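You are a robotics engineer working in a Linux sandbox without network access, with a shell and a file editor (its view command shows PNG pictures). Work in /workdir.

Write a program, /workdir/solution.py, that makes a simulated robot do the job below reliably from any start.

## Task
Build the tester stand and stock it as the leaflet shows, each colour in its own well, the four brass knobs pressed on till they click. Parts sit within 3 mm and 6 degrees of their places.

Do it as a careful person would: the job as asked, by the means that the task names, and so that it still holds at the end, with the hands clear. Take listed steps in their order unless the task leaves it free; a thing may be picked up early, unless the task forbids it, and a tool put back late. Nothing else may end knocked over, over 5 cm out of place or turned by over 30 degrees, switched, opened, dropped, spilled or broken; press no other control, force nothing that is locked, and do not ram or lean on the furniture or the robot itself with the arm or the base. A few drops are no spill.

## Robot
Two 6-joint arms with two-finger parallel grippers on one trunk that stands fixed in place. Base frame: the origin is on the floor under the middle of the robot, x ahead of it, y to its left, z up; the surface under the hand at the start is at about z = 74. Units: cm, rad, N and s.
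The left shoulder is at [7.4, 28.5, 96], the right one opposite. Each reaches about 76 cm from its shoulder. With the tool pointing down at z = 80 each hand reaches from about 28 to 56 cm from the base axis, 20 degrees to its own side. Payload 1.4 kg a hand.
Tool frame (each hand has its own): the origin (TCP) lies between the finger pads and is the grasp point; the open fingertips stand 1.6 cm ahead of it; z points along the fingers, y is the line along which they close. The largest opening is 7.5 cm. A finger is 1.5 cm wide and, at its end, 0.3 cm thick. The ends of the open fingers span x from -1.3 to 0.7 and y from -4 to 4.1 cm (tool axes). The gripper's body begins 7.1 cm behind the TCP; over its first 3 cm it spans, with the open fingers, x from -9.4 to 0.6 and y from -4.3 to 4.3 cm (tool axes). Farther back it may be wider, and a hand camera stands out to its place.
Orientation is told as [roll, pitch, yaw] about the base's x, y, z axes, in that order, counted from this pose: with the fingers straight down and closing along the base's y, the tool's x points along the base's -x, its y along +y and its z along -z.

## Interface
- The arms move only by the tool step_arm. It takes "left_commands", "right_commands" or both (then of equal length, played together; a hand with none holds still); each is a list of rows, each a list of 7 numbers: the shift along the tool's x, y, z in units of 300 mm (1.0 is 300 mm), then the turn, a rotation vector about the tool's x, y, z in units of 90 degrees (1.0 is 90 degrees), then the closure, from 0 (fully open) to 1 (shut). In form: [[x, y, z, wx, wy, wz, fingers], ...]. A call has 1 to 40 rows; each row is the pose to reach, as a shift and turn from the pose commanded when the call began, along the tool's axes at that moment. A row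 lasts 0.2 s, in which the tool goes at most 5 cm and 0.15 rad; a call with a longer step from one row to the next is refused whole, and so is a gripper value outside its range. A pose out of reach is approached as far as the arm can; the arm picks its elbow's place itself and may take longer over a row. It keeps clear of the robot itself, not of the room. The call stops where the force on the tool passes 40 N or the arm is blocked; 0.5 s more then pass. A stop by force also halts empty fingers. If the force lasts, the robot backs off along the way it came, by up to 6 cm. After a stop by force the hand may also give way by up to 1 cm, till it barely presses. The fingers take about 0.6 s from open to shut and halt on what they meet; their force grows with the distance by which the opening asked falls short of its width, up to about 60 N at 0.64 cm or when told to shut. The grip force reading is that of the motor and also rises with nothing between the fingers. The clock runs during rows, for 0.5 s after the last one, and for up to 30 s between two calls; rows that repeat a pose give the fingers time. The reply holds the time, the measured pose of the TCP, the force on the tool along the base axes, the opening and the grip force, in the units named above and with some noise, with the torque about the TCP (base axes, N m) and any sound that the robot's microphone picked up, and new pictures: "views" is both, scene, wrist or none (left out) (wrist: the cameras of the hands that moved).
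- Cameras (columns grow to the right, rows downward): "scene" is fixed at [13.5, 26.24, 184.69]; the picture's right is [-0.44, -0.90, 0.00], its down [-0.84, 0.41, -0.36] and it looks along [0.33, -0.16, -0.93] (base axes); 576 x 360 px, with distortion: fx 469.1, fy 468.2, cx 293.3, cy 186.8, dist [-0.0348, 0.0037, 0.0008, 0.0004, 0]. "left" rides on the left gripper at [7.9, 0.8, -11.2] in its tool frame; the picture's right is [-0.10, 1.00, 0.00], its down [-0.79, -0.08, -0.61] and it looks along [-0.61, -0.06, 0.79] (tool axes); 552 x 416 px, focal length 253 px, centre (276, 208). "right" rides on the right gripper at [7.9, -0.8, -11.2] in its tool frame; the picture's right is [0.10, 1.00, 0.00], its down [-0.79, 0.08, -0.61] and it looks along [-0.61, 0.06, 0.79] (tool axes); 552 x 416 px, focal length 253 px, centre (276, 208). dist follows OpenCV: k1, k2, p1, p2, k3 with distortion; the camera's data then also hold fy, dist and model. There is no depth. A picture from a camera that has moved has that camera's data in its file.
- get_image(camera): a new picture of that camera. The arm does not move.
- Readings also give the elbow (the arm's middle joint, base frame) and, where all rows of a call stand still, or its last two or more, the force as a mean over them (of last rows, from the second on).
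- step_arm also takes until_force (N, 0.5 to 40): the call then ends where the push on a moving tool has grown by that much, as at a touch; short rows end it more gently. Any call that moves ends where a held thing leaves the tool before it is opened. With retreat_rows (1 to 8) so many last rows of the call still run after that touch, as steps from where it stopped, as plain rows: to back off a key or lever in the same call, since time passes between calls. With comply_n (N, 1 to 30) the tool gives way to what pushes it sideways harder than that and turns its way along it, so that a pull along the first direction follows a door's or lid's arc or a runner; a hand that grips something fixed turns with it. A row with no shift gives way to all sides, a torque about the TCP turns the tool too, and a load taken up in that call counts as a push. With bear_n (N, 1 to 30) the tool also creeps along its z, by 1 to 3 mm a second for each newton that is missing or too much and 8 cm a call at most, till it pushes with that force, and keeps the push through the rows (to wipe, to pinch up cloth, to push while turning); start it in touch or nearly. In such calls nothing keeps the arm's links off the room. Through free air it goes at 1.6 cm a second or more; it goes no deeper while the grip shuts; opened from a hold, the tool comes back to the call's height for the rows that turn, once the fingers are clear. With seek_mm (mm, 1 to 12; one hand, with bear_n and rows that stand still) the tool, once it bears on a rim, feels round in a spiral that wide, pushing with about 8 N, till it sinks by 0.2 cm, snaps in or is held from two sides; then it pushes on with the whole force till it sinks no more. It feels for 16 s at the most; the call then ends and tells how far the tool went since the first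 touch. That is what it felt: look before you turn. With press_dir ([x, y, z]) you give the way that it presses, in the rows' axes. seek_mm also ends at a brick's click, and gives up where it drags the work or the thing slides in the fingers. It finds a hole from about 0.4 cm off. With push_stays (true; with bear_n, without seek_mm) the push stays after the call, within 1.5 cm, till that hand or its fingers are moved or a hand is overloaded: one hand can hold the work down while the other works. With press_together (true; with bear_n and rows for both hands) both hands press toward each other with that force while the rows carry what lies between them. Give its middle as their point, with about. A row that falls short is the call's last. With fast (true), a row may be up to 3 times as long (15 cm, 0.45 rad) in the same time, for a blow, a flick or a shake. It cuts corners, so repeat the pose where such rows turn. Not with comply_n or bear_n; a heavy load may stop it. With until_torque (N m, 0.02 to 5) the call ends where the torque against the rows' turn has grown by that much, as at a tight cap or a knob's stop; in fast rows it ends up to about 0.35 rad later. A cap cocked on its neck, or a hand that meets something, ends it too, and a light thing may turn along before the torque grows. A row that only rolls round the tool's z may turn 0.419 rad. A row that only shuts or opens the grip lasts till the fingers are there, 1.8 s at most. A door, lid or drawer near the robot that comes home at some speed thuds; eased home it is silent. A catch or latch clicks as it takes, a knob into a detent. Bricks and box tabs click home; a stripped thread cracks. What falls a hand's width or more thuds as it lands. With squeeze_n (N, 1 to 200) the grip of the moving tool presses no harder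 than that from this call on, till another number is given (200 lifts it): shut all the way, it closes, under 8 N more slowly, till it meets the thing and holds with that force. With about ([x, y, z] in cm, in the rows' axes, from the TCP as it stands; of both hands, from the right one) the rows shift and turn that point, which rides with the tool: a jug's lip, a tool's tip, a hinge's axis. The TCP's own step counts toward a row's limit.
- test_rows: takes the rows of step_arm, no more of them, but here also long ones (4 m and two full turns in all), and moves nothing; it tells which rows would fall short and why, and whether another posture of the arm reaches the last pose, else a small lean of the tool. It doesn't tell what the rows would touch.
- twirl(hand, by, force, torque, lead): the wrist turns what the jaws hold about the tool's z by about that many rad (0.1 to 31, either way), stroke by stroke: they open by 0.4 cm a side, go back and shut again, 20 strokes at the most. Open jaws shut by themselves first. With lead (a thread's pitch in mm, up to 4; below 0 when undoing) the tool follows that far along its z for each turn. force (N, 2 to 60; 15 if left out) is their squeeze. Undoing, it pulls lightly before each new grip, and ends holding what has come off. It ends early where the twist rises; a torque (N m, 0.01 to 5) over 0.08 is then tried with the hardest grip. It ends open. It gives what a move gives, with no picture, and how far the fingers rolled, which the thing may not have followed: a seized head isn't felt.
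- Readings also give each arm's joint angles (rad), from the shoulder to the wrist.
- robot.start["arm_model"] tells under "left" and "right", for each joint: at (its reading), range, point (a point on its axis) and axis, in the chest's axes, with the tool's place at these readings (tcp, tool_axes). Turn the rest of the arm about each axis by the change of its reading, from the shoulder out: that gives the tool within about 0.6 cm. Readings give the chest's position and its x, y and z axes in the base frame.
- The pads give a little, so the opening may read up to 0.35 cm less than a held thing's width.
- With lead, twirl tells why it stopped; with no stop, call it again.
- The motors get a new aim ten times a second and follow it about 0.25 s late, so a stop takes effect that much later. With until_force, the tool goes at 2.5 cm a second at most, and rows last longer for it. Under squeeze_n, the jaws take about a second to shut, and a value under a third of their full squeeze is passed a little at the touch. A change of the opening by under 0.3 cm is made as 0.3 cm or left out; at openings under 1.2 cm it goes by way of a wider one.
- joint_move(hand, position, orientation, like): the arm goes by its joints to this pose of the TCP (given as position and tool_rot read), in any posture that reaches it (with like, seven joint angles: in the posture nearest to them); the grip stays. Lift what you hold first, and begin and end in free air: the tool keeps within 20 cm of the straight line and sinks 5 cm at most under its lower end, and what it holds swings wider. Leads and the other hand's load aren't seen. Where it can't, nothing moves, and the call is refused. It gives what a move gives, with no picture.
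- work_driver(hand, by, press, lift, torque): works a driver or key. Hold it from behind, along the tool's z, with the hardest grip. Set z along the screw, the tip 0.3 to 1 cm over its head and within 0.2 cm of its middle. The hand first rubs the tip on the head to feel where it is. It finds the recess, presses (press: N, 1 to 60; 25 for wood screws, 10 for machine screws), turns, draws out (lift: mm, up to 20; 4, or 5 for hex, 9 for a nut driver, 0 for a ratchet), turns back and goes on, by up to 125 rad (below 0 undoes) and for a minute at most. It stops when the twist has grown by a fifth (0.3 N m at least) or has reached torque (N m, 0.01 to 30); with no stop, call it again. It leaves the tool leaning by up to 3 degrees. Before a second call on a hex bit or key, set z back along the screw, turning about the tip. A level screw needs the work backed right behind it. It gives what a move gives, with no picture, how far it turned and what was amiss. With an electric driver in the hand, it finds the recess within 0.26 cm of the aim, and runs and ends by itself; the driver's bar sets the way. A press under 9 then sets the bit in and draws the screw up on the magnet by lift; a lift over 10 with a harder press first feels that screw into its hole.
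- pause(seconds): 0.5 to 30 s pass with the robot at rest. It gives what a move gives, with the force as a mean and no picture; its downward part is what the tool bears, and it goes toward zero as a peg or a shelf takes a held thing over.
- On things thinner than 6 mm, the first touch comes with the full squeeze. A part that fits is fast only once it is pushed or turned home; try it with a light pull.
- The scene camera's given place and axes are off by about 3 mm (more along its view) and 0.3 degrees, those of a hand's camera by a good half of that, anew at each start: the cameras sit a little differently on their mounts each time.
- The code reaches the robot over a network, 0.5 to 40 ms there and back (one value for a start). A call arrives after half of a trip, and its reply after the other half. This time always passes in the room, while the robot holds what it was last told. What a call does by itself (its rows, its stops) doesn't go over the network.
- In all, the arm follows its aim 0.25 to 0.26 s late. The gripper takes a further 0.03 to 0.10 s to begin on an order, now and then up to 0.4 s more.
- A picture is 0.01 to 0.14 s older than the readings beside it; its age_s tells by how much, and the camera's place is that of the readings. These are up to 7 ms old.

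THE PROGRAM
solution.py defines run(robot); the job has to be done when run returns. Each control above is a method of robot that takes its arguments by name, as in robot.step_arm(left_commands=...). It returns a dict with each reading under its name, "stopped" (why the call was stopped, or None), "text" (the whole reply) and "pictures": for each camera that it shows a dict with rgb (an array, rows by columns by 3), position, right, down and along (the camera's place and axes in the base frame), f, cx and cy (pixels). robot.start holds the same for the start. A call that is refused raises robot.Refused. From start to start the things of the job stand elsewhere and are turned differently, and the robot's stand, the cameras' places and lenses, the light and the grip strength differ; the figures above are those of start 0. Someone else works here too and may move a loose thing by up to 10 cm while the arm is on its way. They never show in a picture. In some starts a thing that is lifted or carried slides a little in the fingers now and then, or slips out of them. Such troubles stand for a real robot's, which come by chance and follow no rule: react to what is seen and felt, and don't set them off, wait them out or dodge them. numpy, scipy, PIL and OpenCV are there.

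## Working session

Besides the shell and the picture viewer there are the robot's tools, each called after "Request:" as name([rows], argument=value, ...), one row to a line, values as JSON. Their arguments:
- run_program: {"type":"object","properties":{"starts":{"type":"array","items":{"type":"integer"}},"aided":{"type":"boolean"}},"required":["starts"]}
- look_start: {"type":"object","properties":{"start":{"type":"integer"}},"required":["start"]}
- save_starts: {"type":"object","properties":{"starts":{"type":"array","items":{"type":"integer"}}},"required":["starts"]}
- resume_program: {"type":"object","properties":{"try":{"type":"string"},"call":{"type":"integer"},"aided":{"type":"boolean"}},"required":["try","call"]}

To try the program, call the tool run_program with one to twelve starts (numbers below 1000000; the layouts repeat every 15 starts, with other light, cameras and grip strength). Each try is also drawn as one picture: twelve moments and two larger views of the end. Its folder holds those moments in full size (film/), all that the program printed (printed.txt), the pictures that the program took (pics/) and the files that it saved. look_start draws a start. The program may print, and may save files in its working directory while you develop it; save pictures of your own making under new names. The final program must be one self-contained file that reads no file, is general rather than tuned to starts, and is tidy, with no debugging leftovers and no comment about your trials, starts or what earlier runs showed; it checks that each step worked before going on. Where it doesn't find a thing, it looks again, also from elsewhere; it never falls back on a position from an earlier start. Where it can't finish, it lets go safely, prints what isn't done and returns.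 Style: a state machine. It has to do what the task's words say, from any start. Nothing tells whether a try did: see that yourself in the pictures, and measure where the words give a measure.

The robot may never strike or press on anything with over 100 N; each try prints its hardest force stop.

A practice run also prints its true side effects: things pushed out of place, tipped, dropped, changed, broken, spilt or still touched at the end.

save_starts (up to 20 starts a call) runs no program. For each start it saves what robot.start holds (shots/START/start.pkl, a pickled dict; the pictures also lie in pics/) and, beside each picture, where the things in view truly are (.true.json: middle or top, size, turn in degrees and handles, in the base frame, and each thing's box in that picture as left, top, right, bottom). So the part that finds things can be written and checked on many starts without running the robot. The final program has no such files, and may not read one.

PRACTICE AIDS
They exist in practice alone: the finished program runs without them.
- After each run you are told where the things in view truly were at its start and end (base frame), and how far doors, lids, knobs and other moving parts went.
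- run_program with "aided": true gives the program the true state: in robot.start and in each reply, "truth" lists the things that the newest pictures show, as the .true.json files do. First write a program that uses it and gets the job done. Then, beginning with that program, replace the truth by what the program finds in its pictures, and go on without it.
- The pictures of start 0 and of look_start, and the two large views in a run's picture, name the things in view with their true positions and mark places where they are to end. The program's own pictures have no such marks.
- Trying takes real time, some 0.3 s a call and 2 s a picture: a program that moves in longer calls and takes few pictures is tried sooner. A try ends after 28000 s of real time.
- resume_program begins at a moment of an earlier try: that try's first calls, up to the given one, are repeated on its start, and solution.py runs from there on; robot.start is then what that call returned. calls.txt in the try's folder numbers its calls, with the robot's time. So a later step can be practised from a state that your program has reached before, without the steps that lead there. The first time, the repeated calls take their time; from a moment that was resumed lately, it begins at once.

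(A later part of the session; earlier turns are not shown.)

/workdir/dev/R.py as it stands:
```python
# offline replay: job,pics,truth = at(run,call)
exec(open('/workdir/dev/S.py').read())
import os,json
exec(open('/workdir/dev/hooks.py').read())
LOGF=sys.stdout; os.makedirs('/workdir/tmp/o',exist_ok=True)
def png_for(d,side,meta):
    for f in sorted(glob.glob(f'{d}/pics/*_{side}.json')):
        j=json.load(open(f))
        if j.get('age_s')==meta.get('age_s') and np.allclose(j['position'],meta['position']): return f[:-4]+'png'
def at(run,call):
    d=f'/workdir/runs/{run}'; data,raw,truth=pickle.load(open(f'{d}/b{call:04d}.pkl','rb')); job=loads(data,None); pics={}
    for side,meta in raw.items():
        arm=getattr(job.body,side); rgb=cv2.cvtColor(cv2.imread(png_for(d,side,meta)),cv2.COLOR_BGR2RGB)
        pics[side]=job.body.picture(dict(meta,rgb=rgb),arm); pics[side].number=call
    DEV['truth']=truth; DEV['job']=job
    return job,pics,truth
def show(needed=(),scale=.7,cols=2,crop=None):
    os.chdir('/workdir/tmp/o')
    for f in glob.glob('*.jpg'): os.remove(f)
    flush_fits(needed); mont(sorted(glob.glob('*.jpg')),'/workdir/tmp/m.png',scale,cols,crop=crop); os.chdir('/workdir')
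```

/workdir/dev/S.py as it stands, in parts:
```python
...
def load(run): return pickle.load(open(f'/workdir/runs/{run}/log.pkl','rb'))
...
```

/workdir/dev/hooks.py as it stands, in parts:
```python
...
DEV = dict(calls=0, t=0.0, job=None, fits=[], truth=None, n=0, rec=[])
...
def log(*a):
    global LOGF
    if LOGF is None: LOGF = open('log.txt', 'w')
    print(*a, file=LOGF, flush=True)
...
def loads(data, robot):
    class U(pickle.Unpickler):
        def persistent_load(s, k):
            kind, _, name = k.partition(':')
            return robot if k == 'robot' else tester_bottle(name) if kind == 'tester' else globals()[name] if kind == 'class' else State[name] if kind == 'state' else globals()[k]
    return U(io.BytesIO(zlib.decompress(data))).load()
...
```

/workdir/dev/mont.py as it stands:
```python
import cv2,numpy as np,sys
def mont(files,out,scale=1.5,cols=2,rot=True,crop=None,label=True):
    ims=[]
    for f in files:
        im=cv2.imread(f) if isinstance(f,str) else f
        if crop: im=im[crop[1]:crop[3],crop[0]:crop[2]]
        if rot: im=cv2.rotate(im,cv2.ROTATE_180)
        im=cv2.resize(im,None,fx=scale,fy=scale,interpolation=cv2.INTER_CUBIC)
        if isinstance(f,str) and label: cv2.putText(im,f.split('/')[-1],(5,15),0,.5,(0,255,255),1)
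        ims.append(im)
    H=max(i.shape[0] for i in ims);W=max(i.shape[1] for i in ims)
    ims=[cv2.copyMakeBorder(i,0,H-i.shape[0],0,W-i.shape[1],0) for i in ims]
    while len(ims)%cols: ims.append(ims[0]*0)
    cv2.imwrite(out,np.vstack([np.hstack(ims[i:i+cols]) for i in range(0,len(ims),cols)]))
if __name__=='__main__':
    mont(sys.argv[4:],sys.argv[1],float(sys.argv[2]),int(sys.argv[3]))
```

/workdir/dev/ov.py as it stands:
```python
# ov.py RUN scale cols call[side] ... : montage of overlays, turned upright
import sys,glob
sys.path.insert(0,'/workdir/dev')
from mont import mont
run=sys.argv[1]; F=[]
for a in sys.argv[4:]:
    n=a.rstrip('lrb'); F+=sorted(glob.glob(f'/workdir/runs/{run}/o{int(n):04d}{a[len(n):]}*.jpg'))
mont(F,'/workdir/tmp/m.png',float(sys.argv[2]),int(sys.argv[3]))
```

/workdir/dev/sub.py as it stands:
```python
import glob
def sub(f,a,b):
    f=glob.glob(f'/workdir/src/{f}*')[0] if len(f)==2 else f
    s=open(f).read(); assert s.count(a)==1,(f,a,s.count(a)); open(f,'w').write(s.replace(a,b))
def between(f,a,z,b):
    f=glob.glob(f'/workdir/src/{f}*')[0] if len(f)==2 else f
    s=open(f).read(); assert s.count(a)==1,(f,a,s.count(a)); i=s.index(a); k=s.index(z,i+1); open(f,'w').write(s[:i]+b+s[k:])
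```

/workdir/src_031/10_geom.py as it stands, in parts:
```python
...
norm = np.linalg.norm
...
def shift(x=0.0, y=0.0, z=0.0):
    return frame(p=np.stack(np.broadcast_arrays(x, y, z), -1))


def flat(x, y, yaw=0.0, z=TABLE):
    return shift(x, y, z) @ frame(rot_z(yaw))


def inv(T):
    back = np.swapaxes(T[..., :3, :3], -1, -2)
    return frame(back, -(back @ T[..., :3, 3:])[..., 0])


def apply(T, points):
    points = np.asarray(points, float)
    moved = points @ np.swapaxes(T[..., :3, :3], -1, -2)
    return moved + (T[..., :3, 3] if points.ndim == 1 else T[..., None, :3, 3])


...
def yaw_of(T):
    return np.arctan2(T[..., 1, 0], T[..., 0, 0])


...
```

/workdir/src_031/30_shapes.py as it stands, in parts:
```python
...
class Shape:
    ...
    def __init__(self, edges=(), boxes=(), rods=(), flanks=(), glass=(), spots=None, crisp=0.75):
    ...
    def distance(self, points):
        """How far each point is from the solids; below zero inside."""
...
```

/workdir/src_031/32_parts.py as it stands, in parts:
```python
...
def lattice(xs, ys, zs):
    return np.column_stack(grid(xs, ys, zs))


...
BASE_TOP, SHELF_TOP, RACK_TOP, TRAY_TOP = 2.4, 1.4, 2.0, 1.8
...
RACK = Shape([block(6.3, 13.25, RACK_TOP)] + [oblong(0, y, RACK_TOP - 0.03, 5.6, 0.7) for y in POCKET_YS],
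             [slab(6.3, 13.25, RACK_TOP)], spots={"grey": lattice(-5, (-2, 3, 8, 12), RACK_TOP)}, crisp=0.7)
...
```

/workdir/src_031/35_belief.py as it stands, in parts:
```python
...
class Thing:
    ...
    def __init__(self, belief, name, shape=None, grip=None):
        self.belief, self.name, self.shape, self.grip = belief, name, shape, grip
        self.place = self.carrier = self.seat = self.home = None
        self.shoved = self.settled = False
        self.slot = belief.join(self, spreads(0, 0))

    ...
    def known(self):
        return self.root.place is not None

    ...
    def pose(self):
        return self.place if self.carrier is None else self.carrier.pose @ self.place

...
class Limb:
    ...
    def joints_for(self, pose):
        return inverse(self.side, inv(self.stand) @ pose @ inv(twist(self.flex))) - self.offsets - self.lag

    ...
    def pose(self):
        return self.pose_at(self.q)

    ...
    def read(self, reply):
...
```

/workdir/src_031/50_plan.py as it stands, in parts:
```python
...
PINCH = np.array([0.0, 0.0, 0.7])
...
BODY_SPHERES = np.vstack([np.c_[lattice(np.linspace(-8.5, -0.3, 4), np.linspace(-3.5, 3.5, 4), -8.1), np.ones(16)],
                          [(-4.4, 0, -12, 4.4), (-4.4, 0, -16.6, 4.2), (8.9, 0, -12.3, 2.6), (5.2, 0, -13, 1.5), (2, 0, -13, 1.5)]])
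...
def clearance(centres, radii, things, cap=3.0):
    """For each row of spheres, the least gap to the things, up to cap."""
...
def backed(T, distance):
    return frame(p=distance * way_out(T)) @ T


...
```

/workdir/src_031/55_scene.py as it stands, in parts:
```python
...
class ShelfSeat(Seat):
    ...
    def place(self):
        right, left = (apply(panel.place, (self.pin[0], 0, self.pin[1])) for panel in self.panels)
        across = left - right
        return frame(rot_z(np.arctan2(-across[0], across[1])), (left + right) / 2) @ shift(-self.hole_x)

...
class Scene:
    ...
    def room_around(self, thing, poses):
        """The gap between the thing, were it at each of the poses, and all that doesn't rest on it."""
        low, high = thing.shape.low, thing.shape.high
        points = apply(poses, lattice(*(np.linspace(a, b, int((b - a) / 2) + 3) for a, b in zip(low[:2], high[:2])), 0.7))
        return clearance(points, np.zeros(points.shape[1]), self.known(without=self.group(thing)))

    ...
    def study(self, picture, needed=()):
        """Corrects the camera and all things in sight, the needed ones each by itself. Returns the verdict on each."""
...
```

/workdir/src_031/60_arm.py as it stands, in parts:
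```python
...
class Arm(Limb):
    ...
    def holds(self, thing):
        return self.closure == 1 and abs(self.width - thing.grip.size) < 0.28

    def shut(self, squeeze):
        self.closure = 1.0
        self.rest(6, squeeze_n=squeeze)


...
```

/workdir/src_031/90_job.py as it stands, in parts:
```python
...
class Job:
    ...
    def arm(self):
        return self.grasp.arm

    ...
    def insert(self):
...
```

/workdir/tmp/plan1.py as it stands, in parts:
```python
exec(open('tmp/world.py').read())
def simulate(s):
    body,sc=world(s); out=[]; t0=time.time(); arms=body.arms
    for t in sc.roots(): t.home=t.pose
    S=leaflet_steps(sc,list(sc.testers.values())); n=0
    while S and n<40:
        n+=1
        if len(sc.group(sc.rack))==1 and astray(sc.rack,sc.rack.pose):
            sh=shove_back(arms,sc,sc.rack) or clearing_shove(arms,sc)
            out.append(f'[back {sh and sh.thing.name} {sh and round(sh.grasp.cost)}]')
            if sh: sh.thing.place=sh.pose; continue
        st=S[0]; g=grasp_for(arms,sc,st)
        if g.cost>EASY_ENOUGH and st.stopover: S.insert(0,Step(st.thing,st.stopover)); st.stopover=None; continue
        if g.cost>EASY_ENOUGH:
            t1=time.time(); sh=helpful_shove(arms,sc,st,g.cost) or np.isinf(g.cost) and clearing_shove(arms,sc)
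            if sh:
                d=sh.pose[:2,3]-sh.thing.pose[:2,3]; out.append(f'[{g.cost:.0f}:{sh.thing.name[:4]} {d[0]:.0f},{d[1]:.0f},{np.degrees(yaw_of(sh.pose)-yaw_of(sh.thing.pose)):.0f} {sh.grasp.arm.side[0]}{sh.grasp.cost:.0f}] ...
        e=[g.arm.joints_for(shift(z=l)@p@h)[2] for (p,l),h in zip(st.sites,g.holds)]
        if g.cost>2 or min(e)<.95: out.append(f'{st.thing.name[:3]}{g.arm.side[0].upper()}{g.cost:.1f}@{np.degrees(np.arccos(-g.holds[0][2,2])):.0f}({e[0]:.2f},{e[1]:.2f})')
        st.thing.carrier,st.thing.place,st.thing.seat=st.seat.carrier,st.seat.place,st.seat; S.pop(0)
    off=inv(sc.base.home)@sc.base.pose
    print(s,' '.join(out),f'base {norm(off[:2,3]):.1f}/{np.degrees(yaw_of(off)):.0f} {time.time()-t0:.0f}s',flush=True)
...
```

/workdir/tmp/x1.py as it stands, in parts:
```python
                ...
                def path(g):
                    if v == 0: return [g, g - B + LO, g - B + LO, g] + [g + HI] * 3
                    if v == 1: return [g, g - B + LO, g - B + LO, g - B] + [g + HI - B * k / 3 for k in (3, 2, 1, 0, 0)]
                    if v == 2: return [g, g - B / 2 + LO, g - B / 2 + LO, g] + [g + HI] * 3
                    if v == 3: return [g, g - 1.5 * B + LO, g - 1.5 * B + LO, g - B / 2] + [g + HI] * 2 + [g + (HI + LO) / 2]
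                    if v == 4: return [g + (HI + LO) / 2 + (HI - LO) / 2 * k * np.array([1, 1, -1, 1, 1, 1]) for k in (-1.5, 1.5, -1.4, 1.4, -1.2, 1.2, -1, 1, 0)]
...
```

```bash
cd /workdir && python3 dev/ov.py 031_start21 0.55 2 312 314 342 367 && awk '/^== c/{n=substr($2,2)+0} n>=309 && n<=378' runs/031_start21/log.txt | grep " app " | cut -c1-120 | head -24
```

```text
  c332 app 012345 left[-8 52 37  8 46  1] [-23.2  -6.  -37. ] drift[ 0 -2  3  0  6  2]
  c333 app 012345 left[-2 52 30 12 48  2] [-21.7  -3.5 -35.4] drift[ 0  0  5  3 10  2]
  c334 app 012345 left[-1 54 24 10 46  3] [-19.9  -3.1 -34.7] drift[-1  2  7  6 13  3]
  c335 app 012345 left[ 0 52 27  7 46  0] [-19.6  -2.9 -34.2] drift[-1  4  8  7 14  3]
  c336 app 012345 left[ 0 43 44 -1 46  0] [-20.6  -2.6 -34.2] drift[-1  6  8  7 14  3]
  c337 app 012345 left[ 1 45 39  3 48  3] [-20.4  -2.2 -33.9] drift[ 0  8  8  8 14  4]
  c338 app 012345 left[ 1 41 46 -2 48 -1] [-20.7  -2.5 -33.8] drift[ 0  8  8  7 14  4]
  c339 app 012345 left[ 1 53 21 12 48 -1] [-19.2  -2.8 -33.2] drift[ 0  8  8 10 14  4]
  c340 app 012345 left[ 2 45 38  2 47 -2] [-19.9  -2.1 -33.7] drift[ 0  8  8 11 14  3]
  c341 app 012345 left[ 2 49 30  4 46 -2] [-18.9  -2.1 -33.6] drift[ 1  8  8 12 14  3]
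  c357 app 012345 left[-5 18 13  0 28 -2] [ -8.8  -5.3 -14.1] drift[ 1  8  8 12 14  3]
  c358 app 012345 left[ 0 16 11  7 27 -1] [ -8.8  -2.2 -12.9] drift[ 1  8  8 13 14  2]
  c359 app 012345 left[ 0 14  8 10 24 -2] [ -8.1  -1.9 -11.3] drift[ 1  8  8 14 14  2]
  c360 app 012345 left[-1 18  4 13 22 -3] [ -8.5  -2.1 -12.5] drift[ 1  8  8 14 14  1]
  c361 app 012345 left[ 2 15  6  8 29  0] [ -7.2  -2.  -11. ] drift[ 1  8  8 14 14  1]
  c362 app 012345 left[ 0 14 11  9 21 -1] [ -8.7  -1.1 -11.9] drift[ 1  8  8 14 14  1]
  c363 app 012345 left[ 0 16  7 10 24 -1] [ -8.1  -1.7 -11.9] drift[ 1  8  8 14 14  1]
  c364 app 012345 left[ 1 14 10  8 26  1] [ -8.   -1.5 -11.4] drift[ 1  8  8 14 14  1]
  c365 app 012345 left[ 0 15 10  6 22 -1] [ -7.8  -1.4 -11.8] drift[ 2  8  8 14 14  1]
  c366 app 012345 left[ 0 15  8  8 24 -3] [ -7.7  -1.9 -11.4] drift[ 2  8  8 14 14  0]
  c368 app 012345 left[  2  20   5  22  22 -10] [-10.3  -0.2 -15. ] drift[ 2  8  8 14 14 -2]
  c369 app 012345 left[ 3 17  3 17 23 -2] [ -7.8   0.2 -11.8] drift[ 3  8  8 14 14 -3]
  c370 app 012345 left[ 2  9 15 14 19 -1] [ -9.2   0.4 -11.3] drift[ 3  8  8 14 14 -3]
  c371 app 012345 left[  2  17   2 -11   8  -2] [-1.1 -0.1 -9.3] drift[ 4  8  8 11 14 -4]
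```

View /workdir/tmp/m.png

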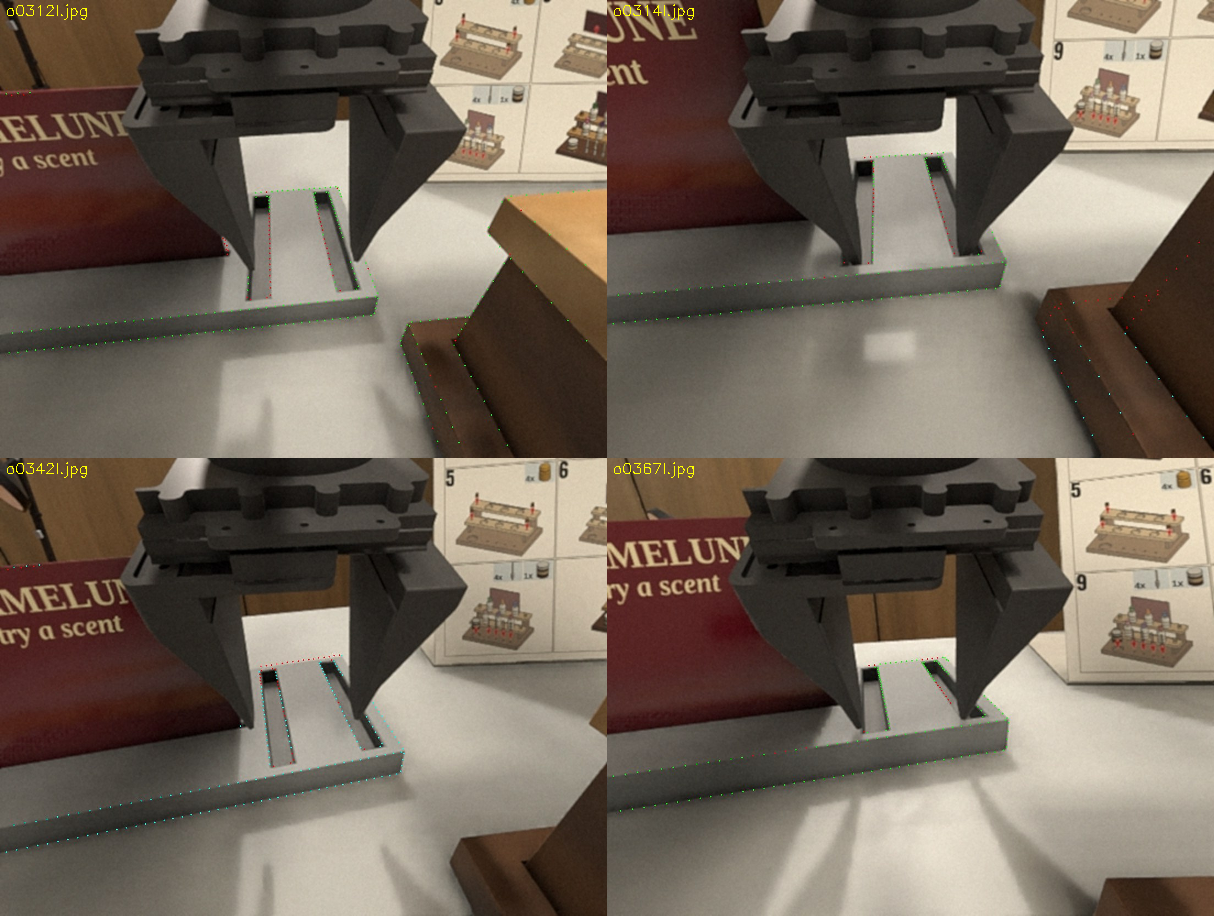

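```bash
cd /workdir && cat > tmp/fg.py <<'E'
exec(open('/workdir/dev/R.py').read())
import re
def fs(k):
    z = np.array([1.35, 1.0, 0.6, 0.2, -0.3, -0.9, -1.6, -2.3, -3.0, -3.8, -4.6, -5.4, -6.2,-6.9])
    radius = np.interp(-z, (-1.35, 1.6, 6.2), (0.15, 0.25, 0.4))
    thick = np.interp(-z, (-1.35, 1.6, 5.2), (0.3, 0.7, 2.4))
    far = np.interp(-z, (-1.5, 1.6, 3.8, 6.2), (-0.7, -3.1, -5.0, -9.2))
    return np.vstack([np.c_[(0.65-radius)*(1-s)+s*(far+radius), thick*(1-s+s*k)-radius, z, radius] for s in np.linspace(0,1,12)])
def gaps(run,c):
    job=loads(pickle.load(open(f'/workdir/runs/{run}/b{c:04d}.pkl','rb'))[0],None)
    nxt=sorted(f for f in glob.glob(f'/workdir/runs/{run}/s*.pkl')+glob.glob(f'/workdir/runs/{run}/b*.pkl') if int(os.path.basename(f)[1:5])>=c)
    job,pics,truth=at(run,c); sc=job.scene; a=job.body.left; sc.study(pics['left'],[sc.rack]); DEV['fits']=[]
    out=[]
    for k in (0.4,0.7,1.0,1.2):
        F=fs(k)+(0,a.width/2,0,0); F=np.vstack([F,F*(1,-1,1,1)])
        g=sc.board.shape.distance(apply(inv(sc.board.pose)@a.pose,F[:,:3]))-F[:,3]; out.append(f"{g.min():.2f}")
    gb=(sc.board.shape.distance(apply(inv(sc.board.pose)@a.pose,BODY_SPHERES[:,:3]))-BODY_SPHERES[:,3])
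    print(run,c,*out,F[g.argmin(),:3],'body %.2f'%gb.min(),BODY_SPHERES[gb.argmin(),:3],'pinch',apply(inv(sc.rack.pose)@a.pose,PINCH),'pitch %.0f'%np.degrees(np.arccos(-a.pose[2,2])))
for c in (314,367,378): gaps('031_start21',c)
for run in sorted(glob.glob('/workdir/runs/03[01]_*')):
    L=open(run+'/log.txt').read()
    for m in re.finditer(r'pitch (\d+) .*shove rack.*\n== c\d+ t\d+ SHOVE name board(?:.*\n)*?  c(\d+) \S+ l shut.rest',L):
        if int(m[1])<42 and 'start21' not in run:
            try: gaps(os.path.basename(run),int(m[2])-1)
            except Exception as e: print(run,e)
E
sed -i 's/self.shoved = self.settled = False/self.shoved = self.settled = False/' src/35_belief.py; echo "Thing.settled=False" >> dev/R.py; python3 tmp/fg.py
```

```text
031_start21 314 0.70 0.31 -0.09 -0.39 [-4.63  4.93 -5.4 ] body 0.42 [-5.77  3.5  -8.1 ] pinch [-4.72 -8.72  2.13] pitch 13
031_start21 367 1.26 0.61 0.17 0.13 [-7.43  5.09 -5.4 ] body 2.07 [-8.5  3.5 -8.1] pinch [-5.84 -7.95  3.57] pitch 30
031_start21 378 1.17 0.62 0.41 0.38 [-8.8   5.06 -6.2 ] body 1.91 [-8.5  3.5 -8.1] pinch [-6.9  -7.68  3.11] pitch 29
030_start17 302 0.85 0.39 -0.07 -0.42 [-6.33  4.94 -6.9 ] body 0.71 [-5.77  3.5  -8.1 ] pinch [-1.89 -8.74  2.13] pitch 37
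030_start18 357 1.23 0.58 -0.06 -0.29 [-8.8  5.1 -6.2] body 1.15 [-8.5  3.5 -8.1] pinch [-4.11 -8.71  2.08] pitch 37
030_start22 307 0.79 0.40 -0.01 -0.32 [-5.51  4.9  -6.9 ] body 0.51 [-5.77  3.5  -8.1 ] pinch [-1.86 -8.82  2.16] pitch 34
030_start24 293 0.94 0.48 0.02 -0.33 [-6.33  4.95 -6.9 ] body 0.85 [-5.77  3.5  -8.1 ] pinch [-2.11 -8.82  2.01] pitch 37
031_start30 316 0.75 0.35 -0.04 -0.33 [-5.51  4.93 -6.9 ] body 0.48 [-5.77  3.5  -8.1 ] pinch [-2.18 -8.77  2.07] pitch 30
031_start32 326 0.88 0.49 0.08 -0.23 [-5.51  4.93 -6.9 ] body 0.64 [-5.77  3.5  -8.1 ] pinch [-1.91 -8.92  2.03] pitch 34
031_start37 316 0.89 0.50 0.04 -0.26 [-4.63  4.96 -5.4 ] body 0.66 [-5.77  3.5  -8.1 ] pinch [-2.13 -8.86  2.24] pitch 34
031_start39 302 0.94 0.48 0.02 -0.33 [-5.33  4.96 -5.4 ] body 0.80 [-5.77  3.5  -8.1 ] pinch [-1.89 -8.79  2.1 ] pitch 37
```

```bash
cd /workdir && cat tmp/world.py; ls tmp/lay*; cat dev/S.py
```

```text
exec(open('dev/S.py').read())
class FakeRobot:
    def __init__(s):
        s.start=dict(left_position=[29,30,101],left_tool_rot=[0,0,0],left_width=7.5,right_position=[29,-31,101],right_tool_rot=[0,0,0],right_width=7.5,text='')
def world(s):
    B=Belief(); body=Body(FakeRobot(),B); sc=Scene(B)
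    P=pickle.load(open(f'tmp/lay{s}.pkl','rb'))
    for t,p in zip(sc.things,P):
        if t.carrier is None: t.place=p
    return body,sc
def top(things,title='',k=4.2):
    im=np.full((int(80*k),int(115*k),3),255,np.uint8); P=lambda p:(int((58-p[1])*k),int((85-p[0])*k))
    for t in things:
        for e in apply(t.pose,t.shape.edges[:,:3]): cv2.circle(im,P(e),0,(0,0,0),-1)
    for s in SHOULDER.values(): cv2.circle(im,P(s),3,(0,0,255),-1); cv2.circle(im,P(s),int(53*k),(200,200,255),1)
    cv2.putText(im,title,(3,12),0,.45,(0,0,200)); cv2.rectangle(im,(0,0),im.shape[1::-1],(128,128,128)); return im
tmp/lay.py
tmp/lay0.pkl
tmp/lay1.pkl
tmp/lay10.pkl
tmp/lay11.pkl
tmp/lay2.pkl
tmp/lay3.pkl
tmp/lay4.pkl
tmp/lay5.pkl
tmp/lay6.pkl
tmp/lay7.pkl
tmp/lay8.pkl
tmp/lay9.pkl
import glob,sys,pickle,time
sys.path.insert(0,'/workdir/dev')
exec(compile(''.join(open(f).read() for f in sorted(glob.glob('/workdir/src/*.py'))),'all','exec'))
from mont import mont
np.set_printoptions(precision=2,suppress=True,linewidth=170)
def read_pose(r,side): return frame(Rotation.from_euler('xyz',r[side+'_tool_rot']).as_matrix()@TOOL_DOWN,r[side+'_position'])
def cam_pose(d): return frame(Rotation.from_matrix(np.array([d['right'],d['down'],d['along']]).T).as_matrix(),d['position'])
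def qcov(side,q,cam,sig):
    J=jacobian(side,q,cam[:3,3]); J=np.vstack([cam[:3,:3].T@J[:3],cam[:3,:3].T@J[3:]]); return J@np.diag(np.broadcast_to(sig,6)**2)@J.T
def draw(fits,k=2):
    pic=fits[0].picture; im=cv2.resize(cv2.cvtColor(pic.rgb,cv2.COLOR_RGB2BGR),None,fx=k,fy=k,interpolation=cv2.INTER_CUBIC)
    for f in fits:
        P,px,n=f.project(f.relative(f.x),f.edges); s=pic.shows(px)
        if not s.any(): continue
        o,c=pic.nearest_edges(px[s],n[s],1.5)
        for q,oo,cc in zip(px[s],o,c): cv2.circle(im,tuple(((q+.5)*k-.5).round().astype(int)),1,(0,255,0) if abs(oo)<.8 and cc>.1 else (0,0,255),-1)
    return im
def truth_pose(t,z=None): return flat(t['centre'][0],t['centre'][1],rad(t['yaw']+90),t['foot_top_z'][0] if z is None else z)
def rectify(pic,Trel,o,du,dv,w,h,k=60,ticks=.5):
    # plane through o (object frame); picture right = du, up = dv; spans +-w, +-h
    U,V=np.meshgrid(np.arange(-w,w,1/k),np.arange(h,-h,-1/k)); o,du,dv=map(np.array,(o,du,dv))
    uv=pic.pixels(apply(Trel,o+U[...,None]*du+V[...,None]*dv)).astype(np.float32)
    im=cv2.remap(cv2.cvtColor((255*(pic.rgb/255.)**.75).astype(np.uint8),cv2.COLOR_RGB2BGR),uv[...,0],uv[...,1],cv2.INTER_CUBIC)
    u0,v0=o@du,o@dv
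    for u in np.arange(np.ceil((u0-w)/ticks)*ticks,u0+w,ticks):
        c=int(round((u-u0+w)*k)); im[:8,c:c+1]=(0,255,255); im[::10,c:c+1]=(0,255,255); cv2.putText(im,'%g'%round(u*du.sum(),2),(c-10,20),0,.35,(0,255,255))
    for v in np.arange(np.ceil((v0-h)/ticks)*ticks,v0+h,ticks):
        r=int(round((v0+h-v)*k)); im[r:r+1,:8]=(0,255,255); im[r:r+1,::10]=(0,255,255); cv2.putText(im,'%g'%round(v,2),(10,r+4),0,.35,(0,255,255))
    return im
def load(run): return pickle.load(open(f'/workdir/runs/{run}/log.pkl','rb'))
def rawpic(l,sig=[.01,.015,.02,.03,.03,.04]):
    side=l['side'];d=l['r']['pictures'][side];cam=cam_pose(d);q=inverse(side,read_pose(l['r'],side))
    pic=Picture(d,cam,qcov(side,q,cam,sig)+spreads(.2,.3)); pic.block_gripper(nominal_mount(side),l['r'][side+'_width'],side); return pic
def plot(series,xr,yr,title='',w=300,h=260,gs=10):
    im=np.full((h,w,3),255,np.uint8); X=lambda x:int((x-xr[0])/(xr[1]-xr[0])*w); Y=lambda y:int((yr[1]-y)/(yr[1]-yr[0])*h)
    for g in np.arange(-100,101)*gs: c=(0,0,0) if g==0 else (220,220,220); cv2.line(im,(X(g),0),(X(g),h),c); cv2.line(im,(0,Y(g)),(w,Y(g)),c)
    for (xs,ys),c in zip(series,[(200,0,0),(0,0,220),(0,150,0),(200,0,200)]*5):
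        for x,y in zip(xs,ys): cv2.circle(im,(X(x),Y(y)),2,c,-1)
    cv2.putText(im,title,(3,12),0,.45,(0,0,0)); cv2.rectangle(im,(0,0),(w-1,h-1),0); return im
def mr(q): return np.round(np.asarray(q) * 1000).astype(int)
def tw(x): return np.r_[x[:3] * 10, np.degrees(x[3:])].round(1)
```

```bash
cd /workdir && cat > tmp/lay2.py <<'E'
exec(open('/workdir/dev/R.py').read())
for s in (12,13,14):
    f=sorted(glob.glob(f'/workdir/runs/030_start{s+15}/s*_calibrate.pkl'))[0]
    job=loads(open(f,'rb').read(),None); pickle.dump([t.pose for t in job.scene.things],open(f'tmp/lay{s}.pkl','wb'))
names=[t.name for t in job.scene.things]; roots=[i for i,t in enumerate(job.scene.things) if t.carrier is None]
A=np.array([[(p[0,3],p[1,3],np.degrees(yaw_of(p))) for p in pickle.load(open(f'tmp/lay{s}.pkl','rb'))] for s in range(15)])
for i in roots:
    d=A[:,i]-A[:,0]; print(names[i][:9].ljust(9),A[:,i].min(0),A[:,i].max(0),'rel. base sd',d.std(0),'sd',A[:,i].std(0))
E
python3 tmp/lay2.py
```

```text
base      [ 44.67 -10.56  -9.93] [52.79  1.81 11.71] rel. base sd [0. 0. 0.] sd [2.53 3.9  5.78]
rack      [ 62.37  23.94 -12.84] [72.31 36.5  23.46] rel. base sd [3.67 1.95 8.57] sd [ 2.73  4.22 10.23]
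slotted s [ 48.41  23.65 -11.39] [55.94 38.39 10.92] rel. base sd [3.74 1.52 8.3 ] sd [2.21 4.71 5.87]
plain she [ 28.42  19.42 -28.36] [41.33 37.71 25.95] rel. base sd [ 4.36  3.59 16.17] sd [ 3.18  4.64 15.74]
tray      [ 56.22 -40.61 -20.  ] [ 61.13 -28.05  12.89] rel. base sd [2.97 1.34 9.58] sd [1.38 4.21 9.29]
easel     [ 65.54 -23.1   -6.75] [71.9  -6.55  4.45] rel. base sd [3.43 2.98 7.81] sd [1.74 4.63 3.63]
green tes [ 27.79 -38.21 -10.05] [ 41.03 -24.32   2.28] rel. base sd [4.37 4.38 5.89] sd [3.75 3.45 2.77]
orange te [ 34.   -29.95 -12.64] [ 52.42 -18.74   3.27] rel. base sd [4.56 1.19 7.94] sd [4.41 3.78 4.02]
blue test [ 26.46 -37.58  -5.47] [ 43.06 -19.11   3.54] rel. base sd [6.6  5.45 6.9 ] sd [5.32 5.83 2.36]
pink test [ 35.7  -37.84  -6.53] [ 49.26 -24.2    5.98] rel. base sd [4.29 1.74 6.7 ] sd [3.06 4.45 3.64]
purple te [ 30.48 -30.38  -3.65] [ 40.79 -19.88   6.43] rel. base sd [3.37 2.91 5.95] sd [2.63 2.99 2.64]
red teste [ 33.27 -46.68  -5.21] [ 51.35 -32.31   7.41] rel. base sd [4.53 2.18 6.83] sd [4.   4.42 3.57]
jar       [ 31.98 -51.29  -6.82] [ 53.54 -37.92   1.75] rel. base sd [4.98 4.24 5.83] sd [5.5  3.56 2.18]
```

```bash
cd /workdir && cat >> tmp/world.py <<'E'
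_world=world
def world(s):
    if s<15: return _world(s)
    rng=np.random.default_rng(s); body,sc=_world(0)
    L=[pickle.load(open(f'tmp/lay{k}.pkl','rb')) for k in range(15)]
    y0=rng.uniform(-11,2); roots=[(i,t) for i,t in enumerate(sc.things) if t.carrier is None]
    for i,t in roots: t.place=None
    for i,t in roots:
        for n in range(300):
            P=L[rng.integers(15)]; Q=L[rng.integers(15)]; e=rng.normal(size=3)*(0.6,0.6,0.03)*(1+n/60)
            t.place=flat(P[i][0,3]+e[0],y0+P[i][1,3]-P[0][1,3]+e[1]*(i>0),yaw_of(Q[i])+e[2])
            if sc.room_around(t,t.place[None])[0]>(2.5 if t.grip and t.grip.round else 1.2): break
    return body,sc
E
cat > tmp/ed4.py <<'E'
import sys; sys.path.insert(0,'/workdir/dev')
from sub import *
between('50','    ridges = [(0.65 - radius','FINGER_SPHERES =','''    ridges = [(0.65 - radius, thick - radius), (far + radius, radius), ((0.65 + far) / 2, thick - radius)]
    heel = np.c_[far + radius, thick - radius, z, radius][z <= -3]
    return np.vstack([np.c_[x, y, z, radius] for x, y in ridges] + [heel])


''')
E
python3 tmp/ed4.py; (python3 tmp/plan1.py 0 1 2 3 4 5 6 7 > tmp/p_b1.txt & python3 tmp/plan1.py 8 9 10 11 12 13 14 > tmp/p_b2.txt; wait); cat tmp/p_b?.txt | sed 's/([0-9.,]*)//g' | cut -c1-260
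```

```text
0 sidL2.2@50 plaL1.7@25 [inf:base -4,2,14 l0] [inf:rack -2,2,24 l5] base 4.1/14 7s
1 sidL2.2@50 plaL3.5@45 [inf:base -4,0,24 r0] [inf:rack -2,0,38 l1] namL1.6@50 [back rack 1] base 3.8/24 7s
2 sidL2.2@50 [inf:plai 2,-2,24 l0] sloL2.3@30 [inf:rack 0,2,24 l4] namL2.0@55 base 0.0/0 5s
3 sidL2.3@50 [inf:base -4,0,6 l0] sloL2.1@45 [inf:rack -2,4,14 l1] namL3.0@65 base 3.8/6 5s
4 sidL3.3@65 sidL2.5@50 plaL3.0@30 [7:base -4,0,24 r0] [inf:rack -4,0,14 l2] base 3.8/24 5s
5 sidL2.3@50 plaR1.1@40 [9:base -4,-2,6 l0] sloL2.8@45 [inf:rack -2,2,6 l1] namL2.8@65 base 4.1/6 5s
6 sidL1.6@35 plaL0.9@15 sloL1.8@35 [inf:rack -2,4,24 l2] namL2.3@55 base 0.0/-0 4s
7 sidL2.1@50 plaL2.2@15 [inf:slot -2,-2,24 l1] sloL2.8@45 [inf:rack -6,2,38 l3] [6:base -4,0,6 l0] [back rack 1] base 3.8/6 6s
8 sidL2.3@50 [4:base -4,2,6 r0] sloL1.2@35 [inf:rack -2,2,14 l5] base 4.1/6 5s
9 sidL2.2@50 plaR3.0@45 sloL2.3@45 [inf:rack -2,0,24 l3] namL3.6@65 base 0.0/-0 5s
10 sidL2.2@50 [inf:base -4,2,24 l0] sloL3.1@25 [inf:rack -4,-2,24 l2] namL3.6@65 base 4.1/24 6s
11 sidL2.2@50 [inf:base -4,2,14 l0] sloL1.7@40 [inf:rack -4,2,14 l1] namL2.5@55 base 4.1/14 5s
12 sidL2.2@50 plaR2.2@40 sloL3.7@35 [inf:rack -4,2,24 l5] [8:base -4,0,6 l0] namL2.5@55 base 3.8/6 6s
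13 sidL2.4@50 plaR1.4@40 [inf:base -4,0,14 r0] namL2.9@55 base 3.8/14 4s
14 sidR1.5@50 sidL2.3@50 [inf:slot 0,0,24 l1] sloL2.3@45 [inf:rack -2,2,14 l6] namL3.2@65 base 0.0/0 6s
```

```bash
cd /workdir && cat > tmp/plan2.py <<'E'
import sys
src=open('tmp/plan1.py').read().replace("def simulate(s):","""RACK_GRIP.__init__(RACK, lattice((-4.0, -2.0, 0, 2), -12.75, RACK_TOP + 0.1), 0, range(4, 58, 3), size=1.0, opening=2.1, squeeze=60)
def simulate(s):""")
exec(src)
E
(python3 tmp/plan2.py 0 1 2 3 4 5 6 7 > tmp/p_b1.txt & python3 tmp/plan2.py 8 9 10 11 12 13 14 > tmp/p_b2.txt; wait); cat tmp/p_b?.txt | sed 's/([0-9.,]*)//g' | cut -c1-260
```

```text
0 sidL2.2@50 plaL1.7@25 [inf:base -4,2,14 l0] [inf:rack -4,-2,14 l5] base 4.1/14 7s
1 sidL2.2@50 plaL3.5@45 [inf:base -4,0,24 r0] [inf:rack -2,0,38 l2] namL1.6@50 [back rack 2] base 3.8/24 7s
2 sidL2.2@50 [inf:plai 2,-2,24 l0] sloL2.3@30 [inf:rack 0,0,24 l3] namL1.9@50 base 0.0/0 7s
3 sidL2.3@50 [inf:base -4,0,6 l0] sloL2.1@45 namLinf@10(-0.80,-1.93) base 3.8/6 6s
4 sidL3.3@65 sidL2.5@50 plaL3.0@30 [7:base -4,0,24 r0] [inf:rack -4,-2,6 l4] namL3.5@65 base 3.8/24 6s
5 sidL2.3@50 plaR1.1@40 [9:base -4,-2,6 l0] sloL2.8@45 namLinf@10(-0.81,-1.93) base 4.1/6 6s
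6 sidL1.6@35 plaL0.9@15 sloL1.8@35 [inf:rack -6,6,24 l1] namL2.4@55 [back rack 1] base 0.0/-0 5s
7 sidL2.1@50 plaL2.2@15 [inf:slot -2,-2,24 l1] sloL2.8@45 [inf:rack -6,2,38 l4] [6:base -4,0,6 l0] [back rack 2] base 3.8/6 6s
8 sidL2.3@50 [4:base -4,2,6 r0] sloL1.2@35 [inf:rack -4,2,14 l5] base 4.1/6 5s
9 sidL2.2@50 plaR3.0@45 sloL2.3@45 [inf:rack -2,2,24 l3] namL3.8@65 base 0.0/-0 6s
10 sidL2.2@50 [inf:base -4,2,24 l0] sloL3.1@25 [inf:rack -10,2,24 l4] namL1.2@40 [back rack 2] base 4.1/24 6s
11 sidL2.2@50 [inf:base -4,2,14 l0] sloL1.7@40 namLinf@10(-0.82,-1.77) base 4.1/14 5s
12 sidL2.2@50 plaR2.2@40 sloL3.7@35 [inf:rack -6,4,24 l2] [8:base -4,0,14 l0] namL1.6@45 [back rack 1] base 3.8/14 6s
13 sidL2.4@50 plaR1.4@40 [inf:base -4,0,14 r0] namL2.9@55 base 3.8/14 4s
14 sidR1.5@50 sidL2.3@50 [inf:slot 0,0,24 l1] sloL2.3@45 namLinf@10(-0.79,-1.83) base 0.0/0 5s
```

```bash
cd /workdir && cat > tmp/plan2.py <<'E'
import sys
src=open('tmp/plan1.py').read().replace("def simulate(s):","""import os
exec(os.environ.get('X',''))
def det(sc,sh):
    g=sh.grasp; T=sh.thing.pose@g.holds[0]; q=g.arm.joints_for(np.array([shift(z=.4)@T,backed(T,2),backed(T,4.5)]))
    o=[t for t in sc.known() if t is not sh.thing and t is not sc.board]
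    return f" x{apply(g.holds[0],PINCH)[0]:.1f}@{np.degrees(np.arccos(-g.holds[0][2,2])):.0f} gb{g.arm.clearance(q,[sc.board],sh.thing.grip.opening).min():.2f} go{g.arm.clearance(q,o,sh.thing.grip.opening).min():.2f} e{q[0,2]:.2f}"
def simulate(s):""").replace("{sh.grasp.cost:.0f}]')","{sh.grasp.cost:.0f}{det(sc,sh) if sh.thing is sc.rack else str()}]')")
exec(src)
E
f(){ (python3 tmp/plan2.py 0 1 2 3 4 5 6 7 > tmp/p_b1.txt & python3 tmp/plan2.py 8 9 10 11 12 13 14 > tmp/p_b2.txt; wait); cat tmp/p_b?.txt | sed 's/([0-9.,]*)//g' | grep -oE "^[0-9]+|\[[a-z0-9]*:rack[^]]*\]|nam[^ ]*" | tr '\n' ' ' | sed 's/ \([0-9]* \)\(\[\|nam\)/\n\1\2/g'; echo; }; f; X="RACK_GRIP.__init__(RACK, lattice((-4.6,-3.4, -2.0), np.mean(POCKET_YS)-.1, RACK_TOP + 0.1), 0, range(10, 58, 3), size=4.1, opening=4.9, squeeze=60)" f
```

```text
0 [inf:rack -2,2,24 l5 x-2.0@43 gb0.29 go1.53 e1.21]
1 [inf:rack -2,0,38 l1 x-4.0@46 gb1.02 go1.54 e1.76] namL1.6@50
2 [inf:rack 0,2,24 l4 x-2.0@34 gb0.33 go1.53 e1.27] namL2.0@55
3 [inf:rack -2,4,14 l1 x-4.0@46 gb1.02 go1.54 e1.33] namL3.0@65
4 [inf:rack -4,0,14 l2 x-4.0@52 gb0.89 go0.89 e1.04]
5 [inf:rack -2,2,6 l1 x-4.0@49 gb1.54 go0.95 e1.19] namL2.8@65
6 [inf:rack -2,4,24 l2 x-4.0@22 gb0.49 go1.56 e1.09] namL2.3@55
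7 [inf:rack -6,2,38 l3 x-2.0@43 gb0.29 go1.53 e1.22]
8 [inf:rack -2,2,14 l5 x-2.0@34 gb0.33 go1.53 e0.98]
9 [inf:rack -2,0,24 l3 x-2.0@37 gb0.36 go1.53 e1.24] namL3.6@65
10 [inf:rack -4,-2,24 l2 x-4.0@52 gb0.89 go0.89 e1.22] namL3.6@65
11 [inf:rack -4,2,14 l1 x-4.0@46 gb1.02 go1.54 e1.49] namL2.5@55
12 [inf:rack -4,2,24 l5 x-2.0@40 gb0.28 go1.53 e0.97] namL2.5@55
13 namL2.9@55
14 [inf:rack -2,2,14 l6 x-2.0@37 gb0.36 go1.53 e0.89] namL3.2@65 
0 [inf:rack -2,0,24 l5 x-2.0@43 gb0.47 go1.53 e1.20]
1 [inf:rack -2,0,38 l1 x-4.6@46 gb1.54 go1.54 e1.79] namL1.6@50
2 [inf:rack 0,2,24 l3 x-2.0@34 gb0.49 go1.53 e1.27] namL2.0@55
3 [inf:rack -2,4,14 l1 x-3.4@46 gb0.72 go1.54 e1.29] namL3.0@65
4 [inf:rack -4,0,14 l1 x-4.6@52 gb0.89 go0.89 e1.08]
5 [inf:rack -2,2,6 l1 x-3.4@49 gb1.12 go0.99 e1.15] namL2.8@65
6 [inf:rack -2,4,24 l2 x-3.4@25 gb0.59 go1.55 e1.15] namL2.3@55
7 [inf:rack -6,2,38 l2 x-2.0@40 gb0.53 go1.53 e1.12]
8 [inf:rack -2,2,14 l5 x-2.0@34 gb0.49 go1.53 e0.97]
9 [inf:rack -2,0,24 l3 x-2.0@34 gb0.49 go1.53 e1.13] namL3.6@65
10 [inf:rack -4,-2,24 l2 x-4.6@52 gb0.89 go0.89 e1.27] namL3.6@65
11 [inf:rack -4,2,14 l1 x-2.0@37 gb0.59 go1.53 e1.09] namL2.5@55
12 [inf:rack -4,2,24 l4 x-2.0@40 gb0.53 go1.53 e0.96] namL2.5@55
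13 namL2.9@55
14 [inf:rack -2,2,14 l5 x-2.0@37 gb0.59 go1.53 e0.89] namL3.2@65 
```

```bash
cd /workdir && cat > tmp/st.py <<'E'
import re,glob,numpy as np,os
D=[];big=[]
for run in sorted(glob.glob('runs/03[01]_*')):
    k=0;state=''
    for l in open(run+'/log.txt'):
        m=re.match(r'== c\d+ t\d+ (\w+) (.*)',l)
        if m: state=m[1]+' '+m[2][:8]
        m=re.match(r'  c(\d+) app \d+ left\[.*?\] \[(.*?)\]',l)
        if m:
            v=np.array(m[2].split(),float); d=np.linalg.norm(v); D.append((k,d))
            if d>6.5 and 'start21' not in run: big.append((run[5:],m[1],k,state,v))
            k+=1
        else: k=0
D=np.array(D)
for k in range(5): print(k,(D[:,0]==k).sum(),np.percentile(D[D[:,0]==k,1],[50,90,99,100]).round(1))
for b in big: print(*b)
E
python3 tmp/st.py | cut -c1-120 | head -40
```

```text
0 1265 [ 1.8  4.   6.2 44.1]
1 763 [ 1.1  2.7  6.6 41.7]
2 428 [ 1.1  2.5  7.2 40.1]
3 242 [ 1.   2.8 11.5 39.5]
4 141 [ 0.8  2.7 10.9 40. ]
030_start17 149 0 ALIGN slotted  [ 2.3 -1.6  6.3]
030_start17 150 1 ALIGN slotted  [1.6 0.1 6.4]
030_start22 362 1 SHOVE green te [-2.6  1.  -6. ]
030_start22 364 3 SHOVE green te [ -7.3   2.  -10.5]
030_start26 392 2 ALIGN name boa [ 1.1 -1.4  7.1]
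030_start27 158 0 PICK slotted  [-3.9 -5.6 -0. ]
030_start27 426 0 PICK name boa [-2.1 -6.4 -2.1]
030_start28 380 2 ALIGN name boa [ 2.1 -1.4  6.5]
030_start28 407 1 ALIGN green te [4.2 0.1 5.7]
030_start29 118 0 PICK plain sh [-5.5 -4.2 -1.6]
031_start30 193 1 ALIGN knob (16 [1.3 1.5 6.9]
031_start30 342 0 PICK name boa [ 3.7 -4.5  3.2]
031_start30 357 0 ALIGN name boa [ 3.7 -1.5  7.6]
031_start30 358 1 ALIGN name boa [-0.6  0.1  6.6]
031_start30 366 9 ALIGN name boa [ 1.2 -1.4  6.5]
031_start35 57 0 PICK side pan [ 4.9 -1.5  4.3]
```

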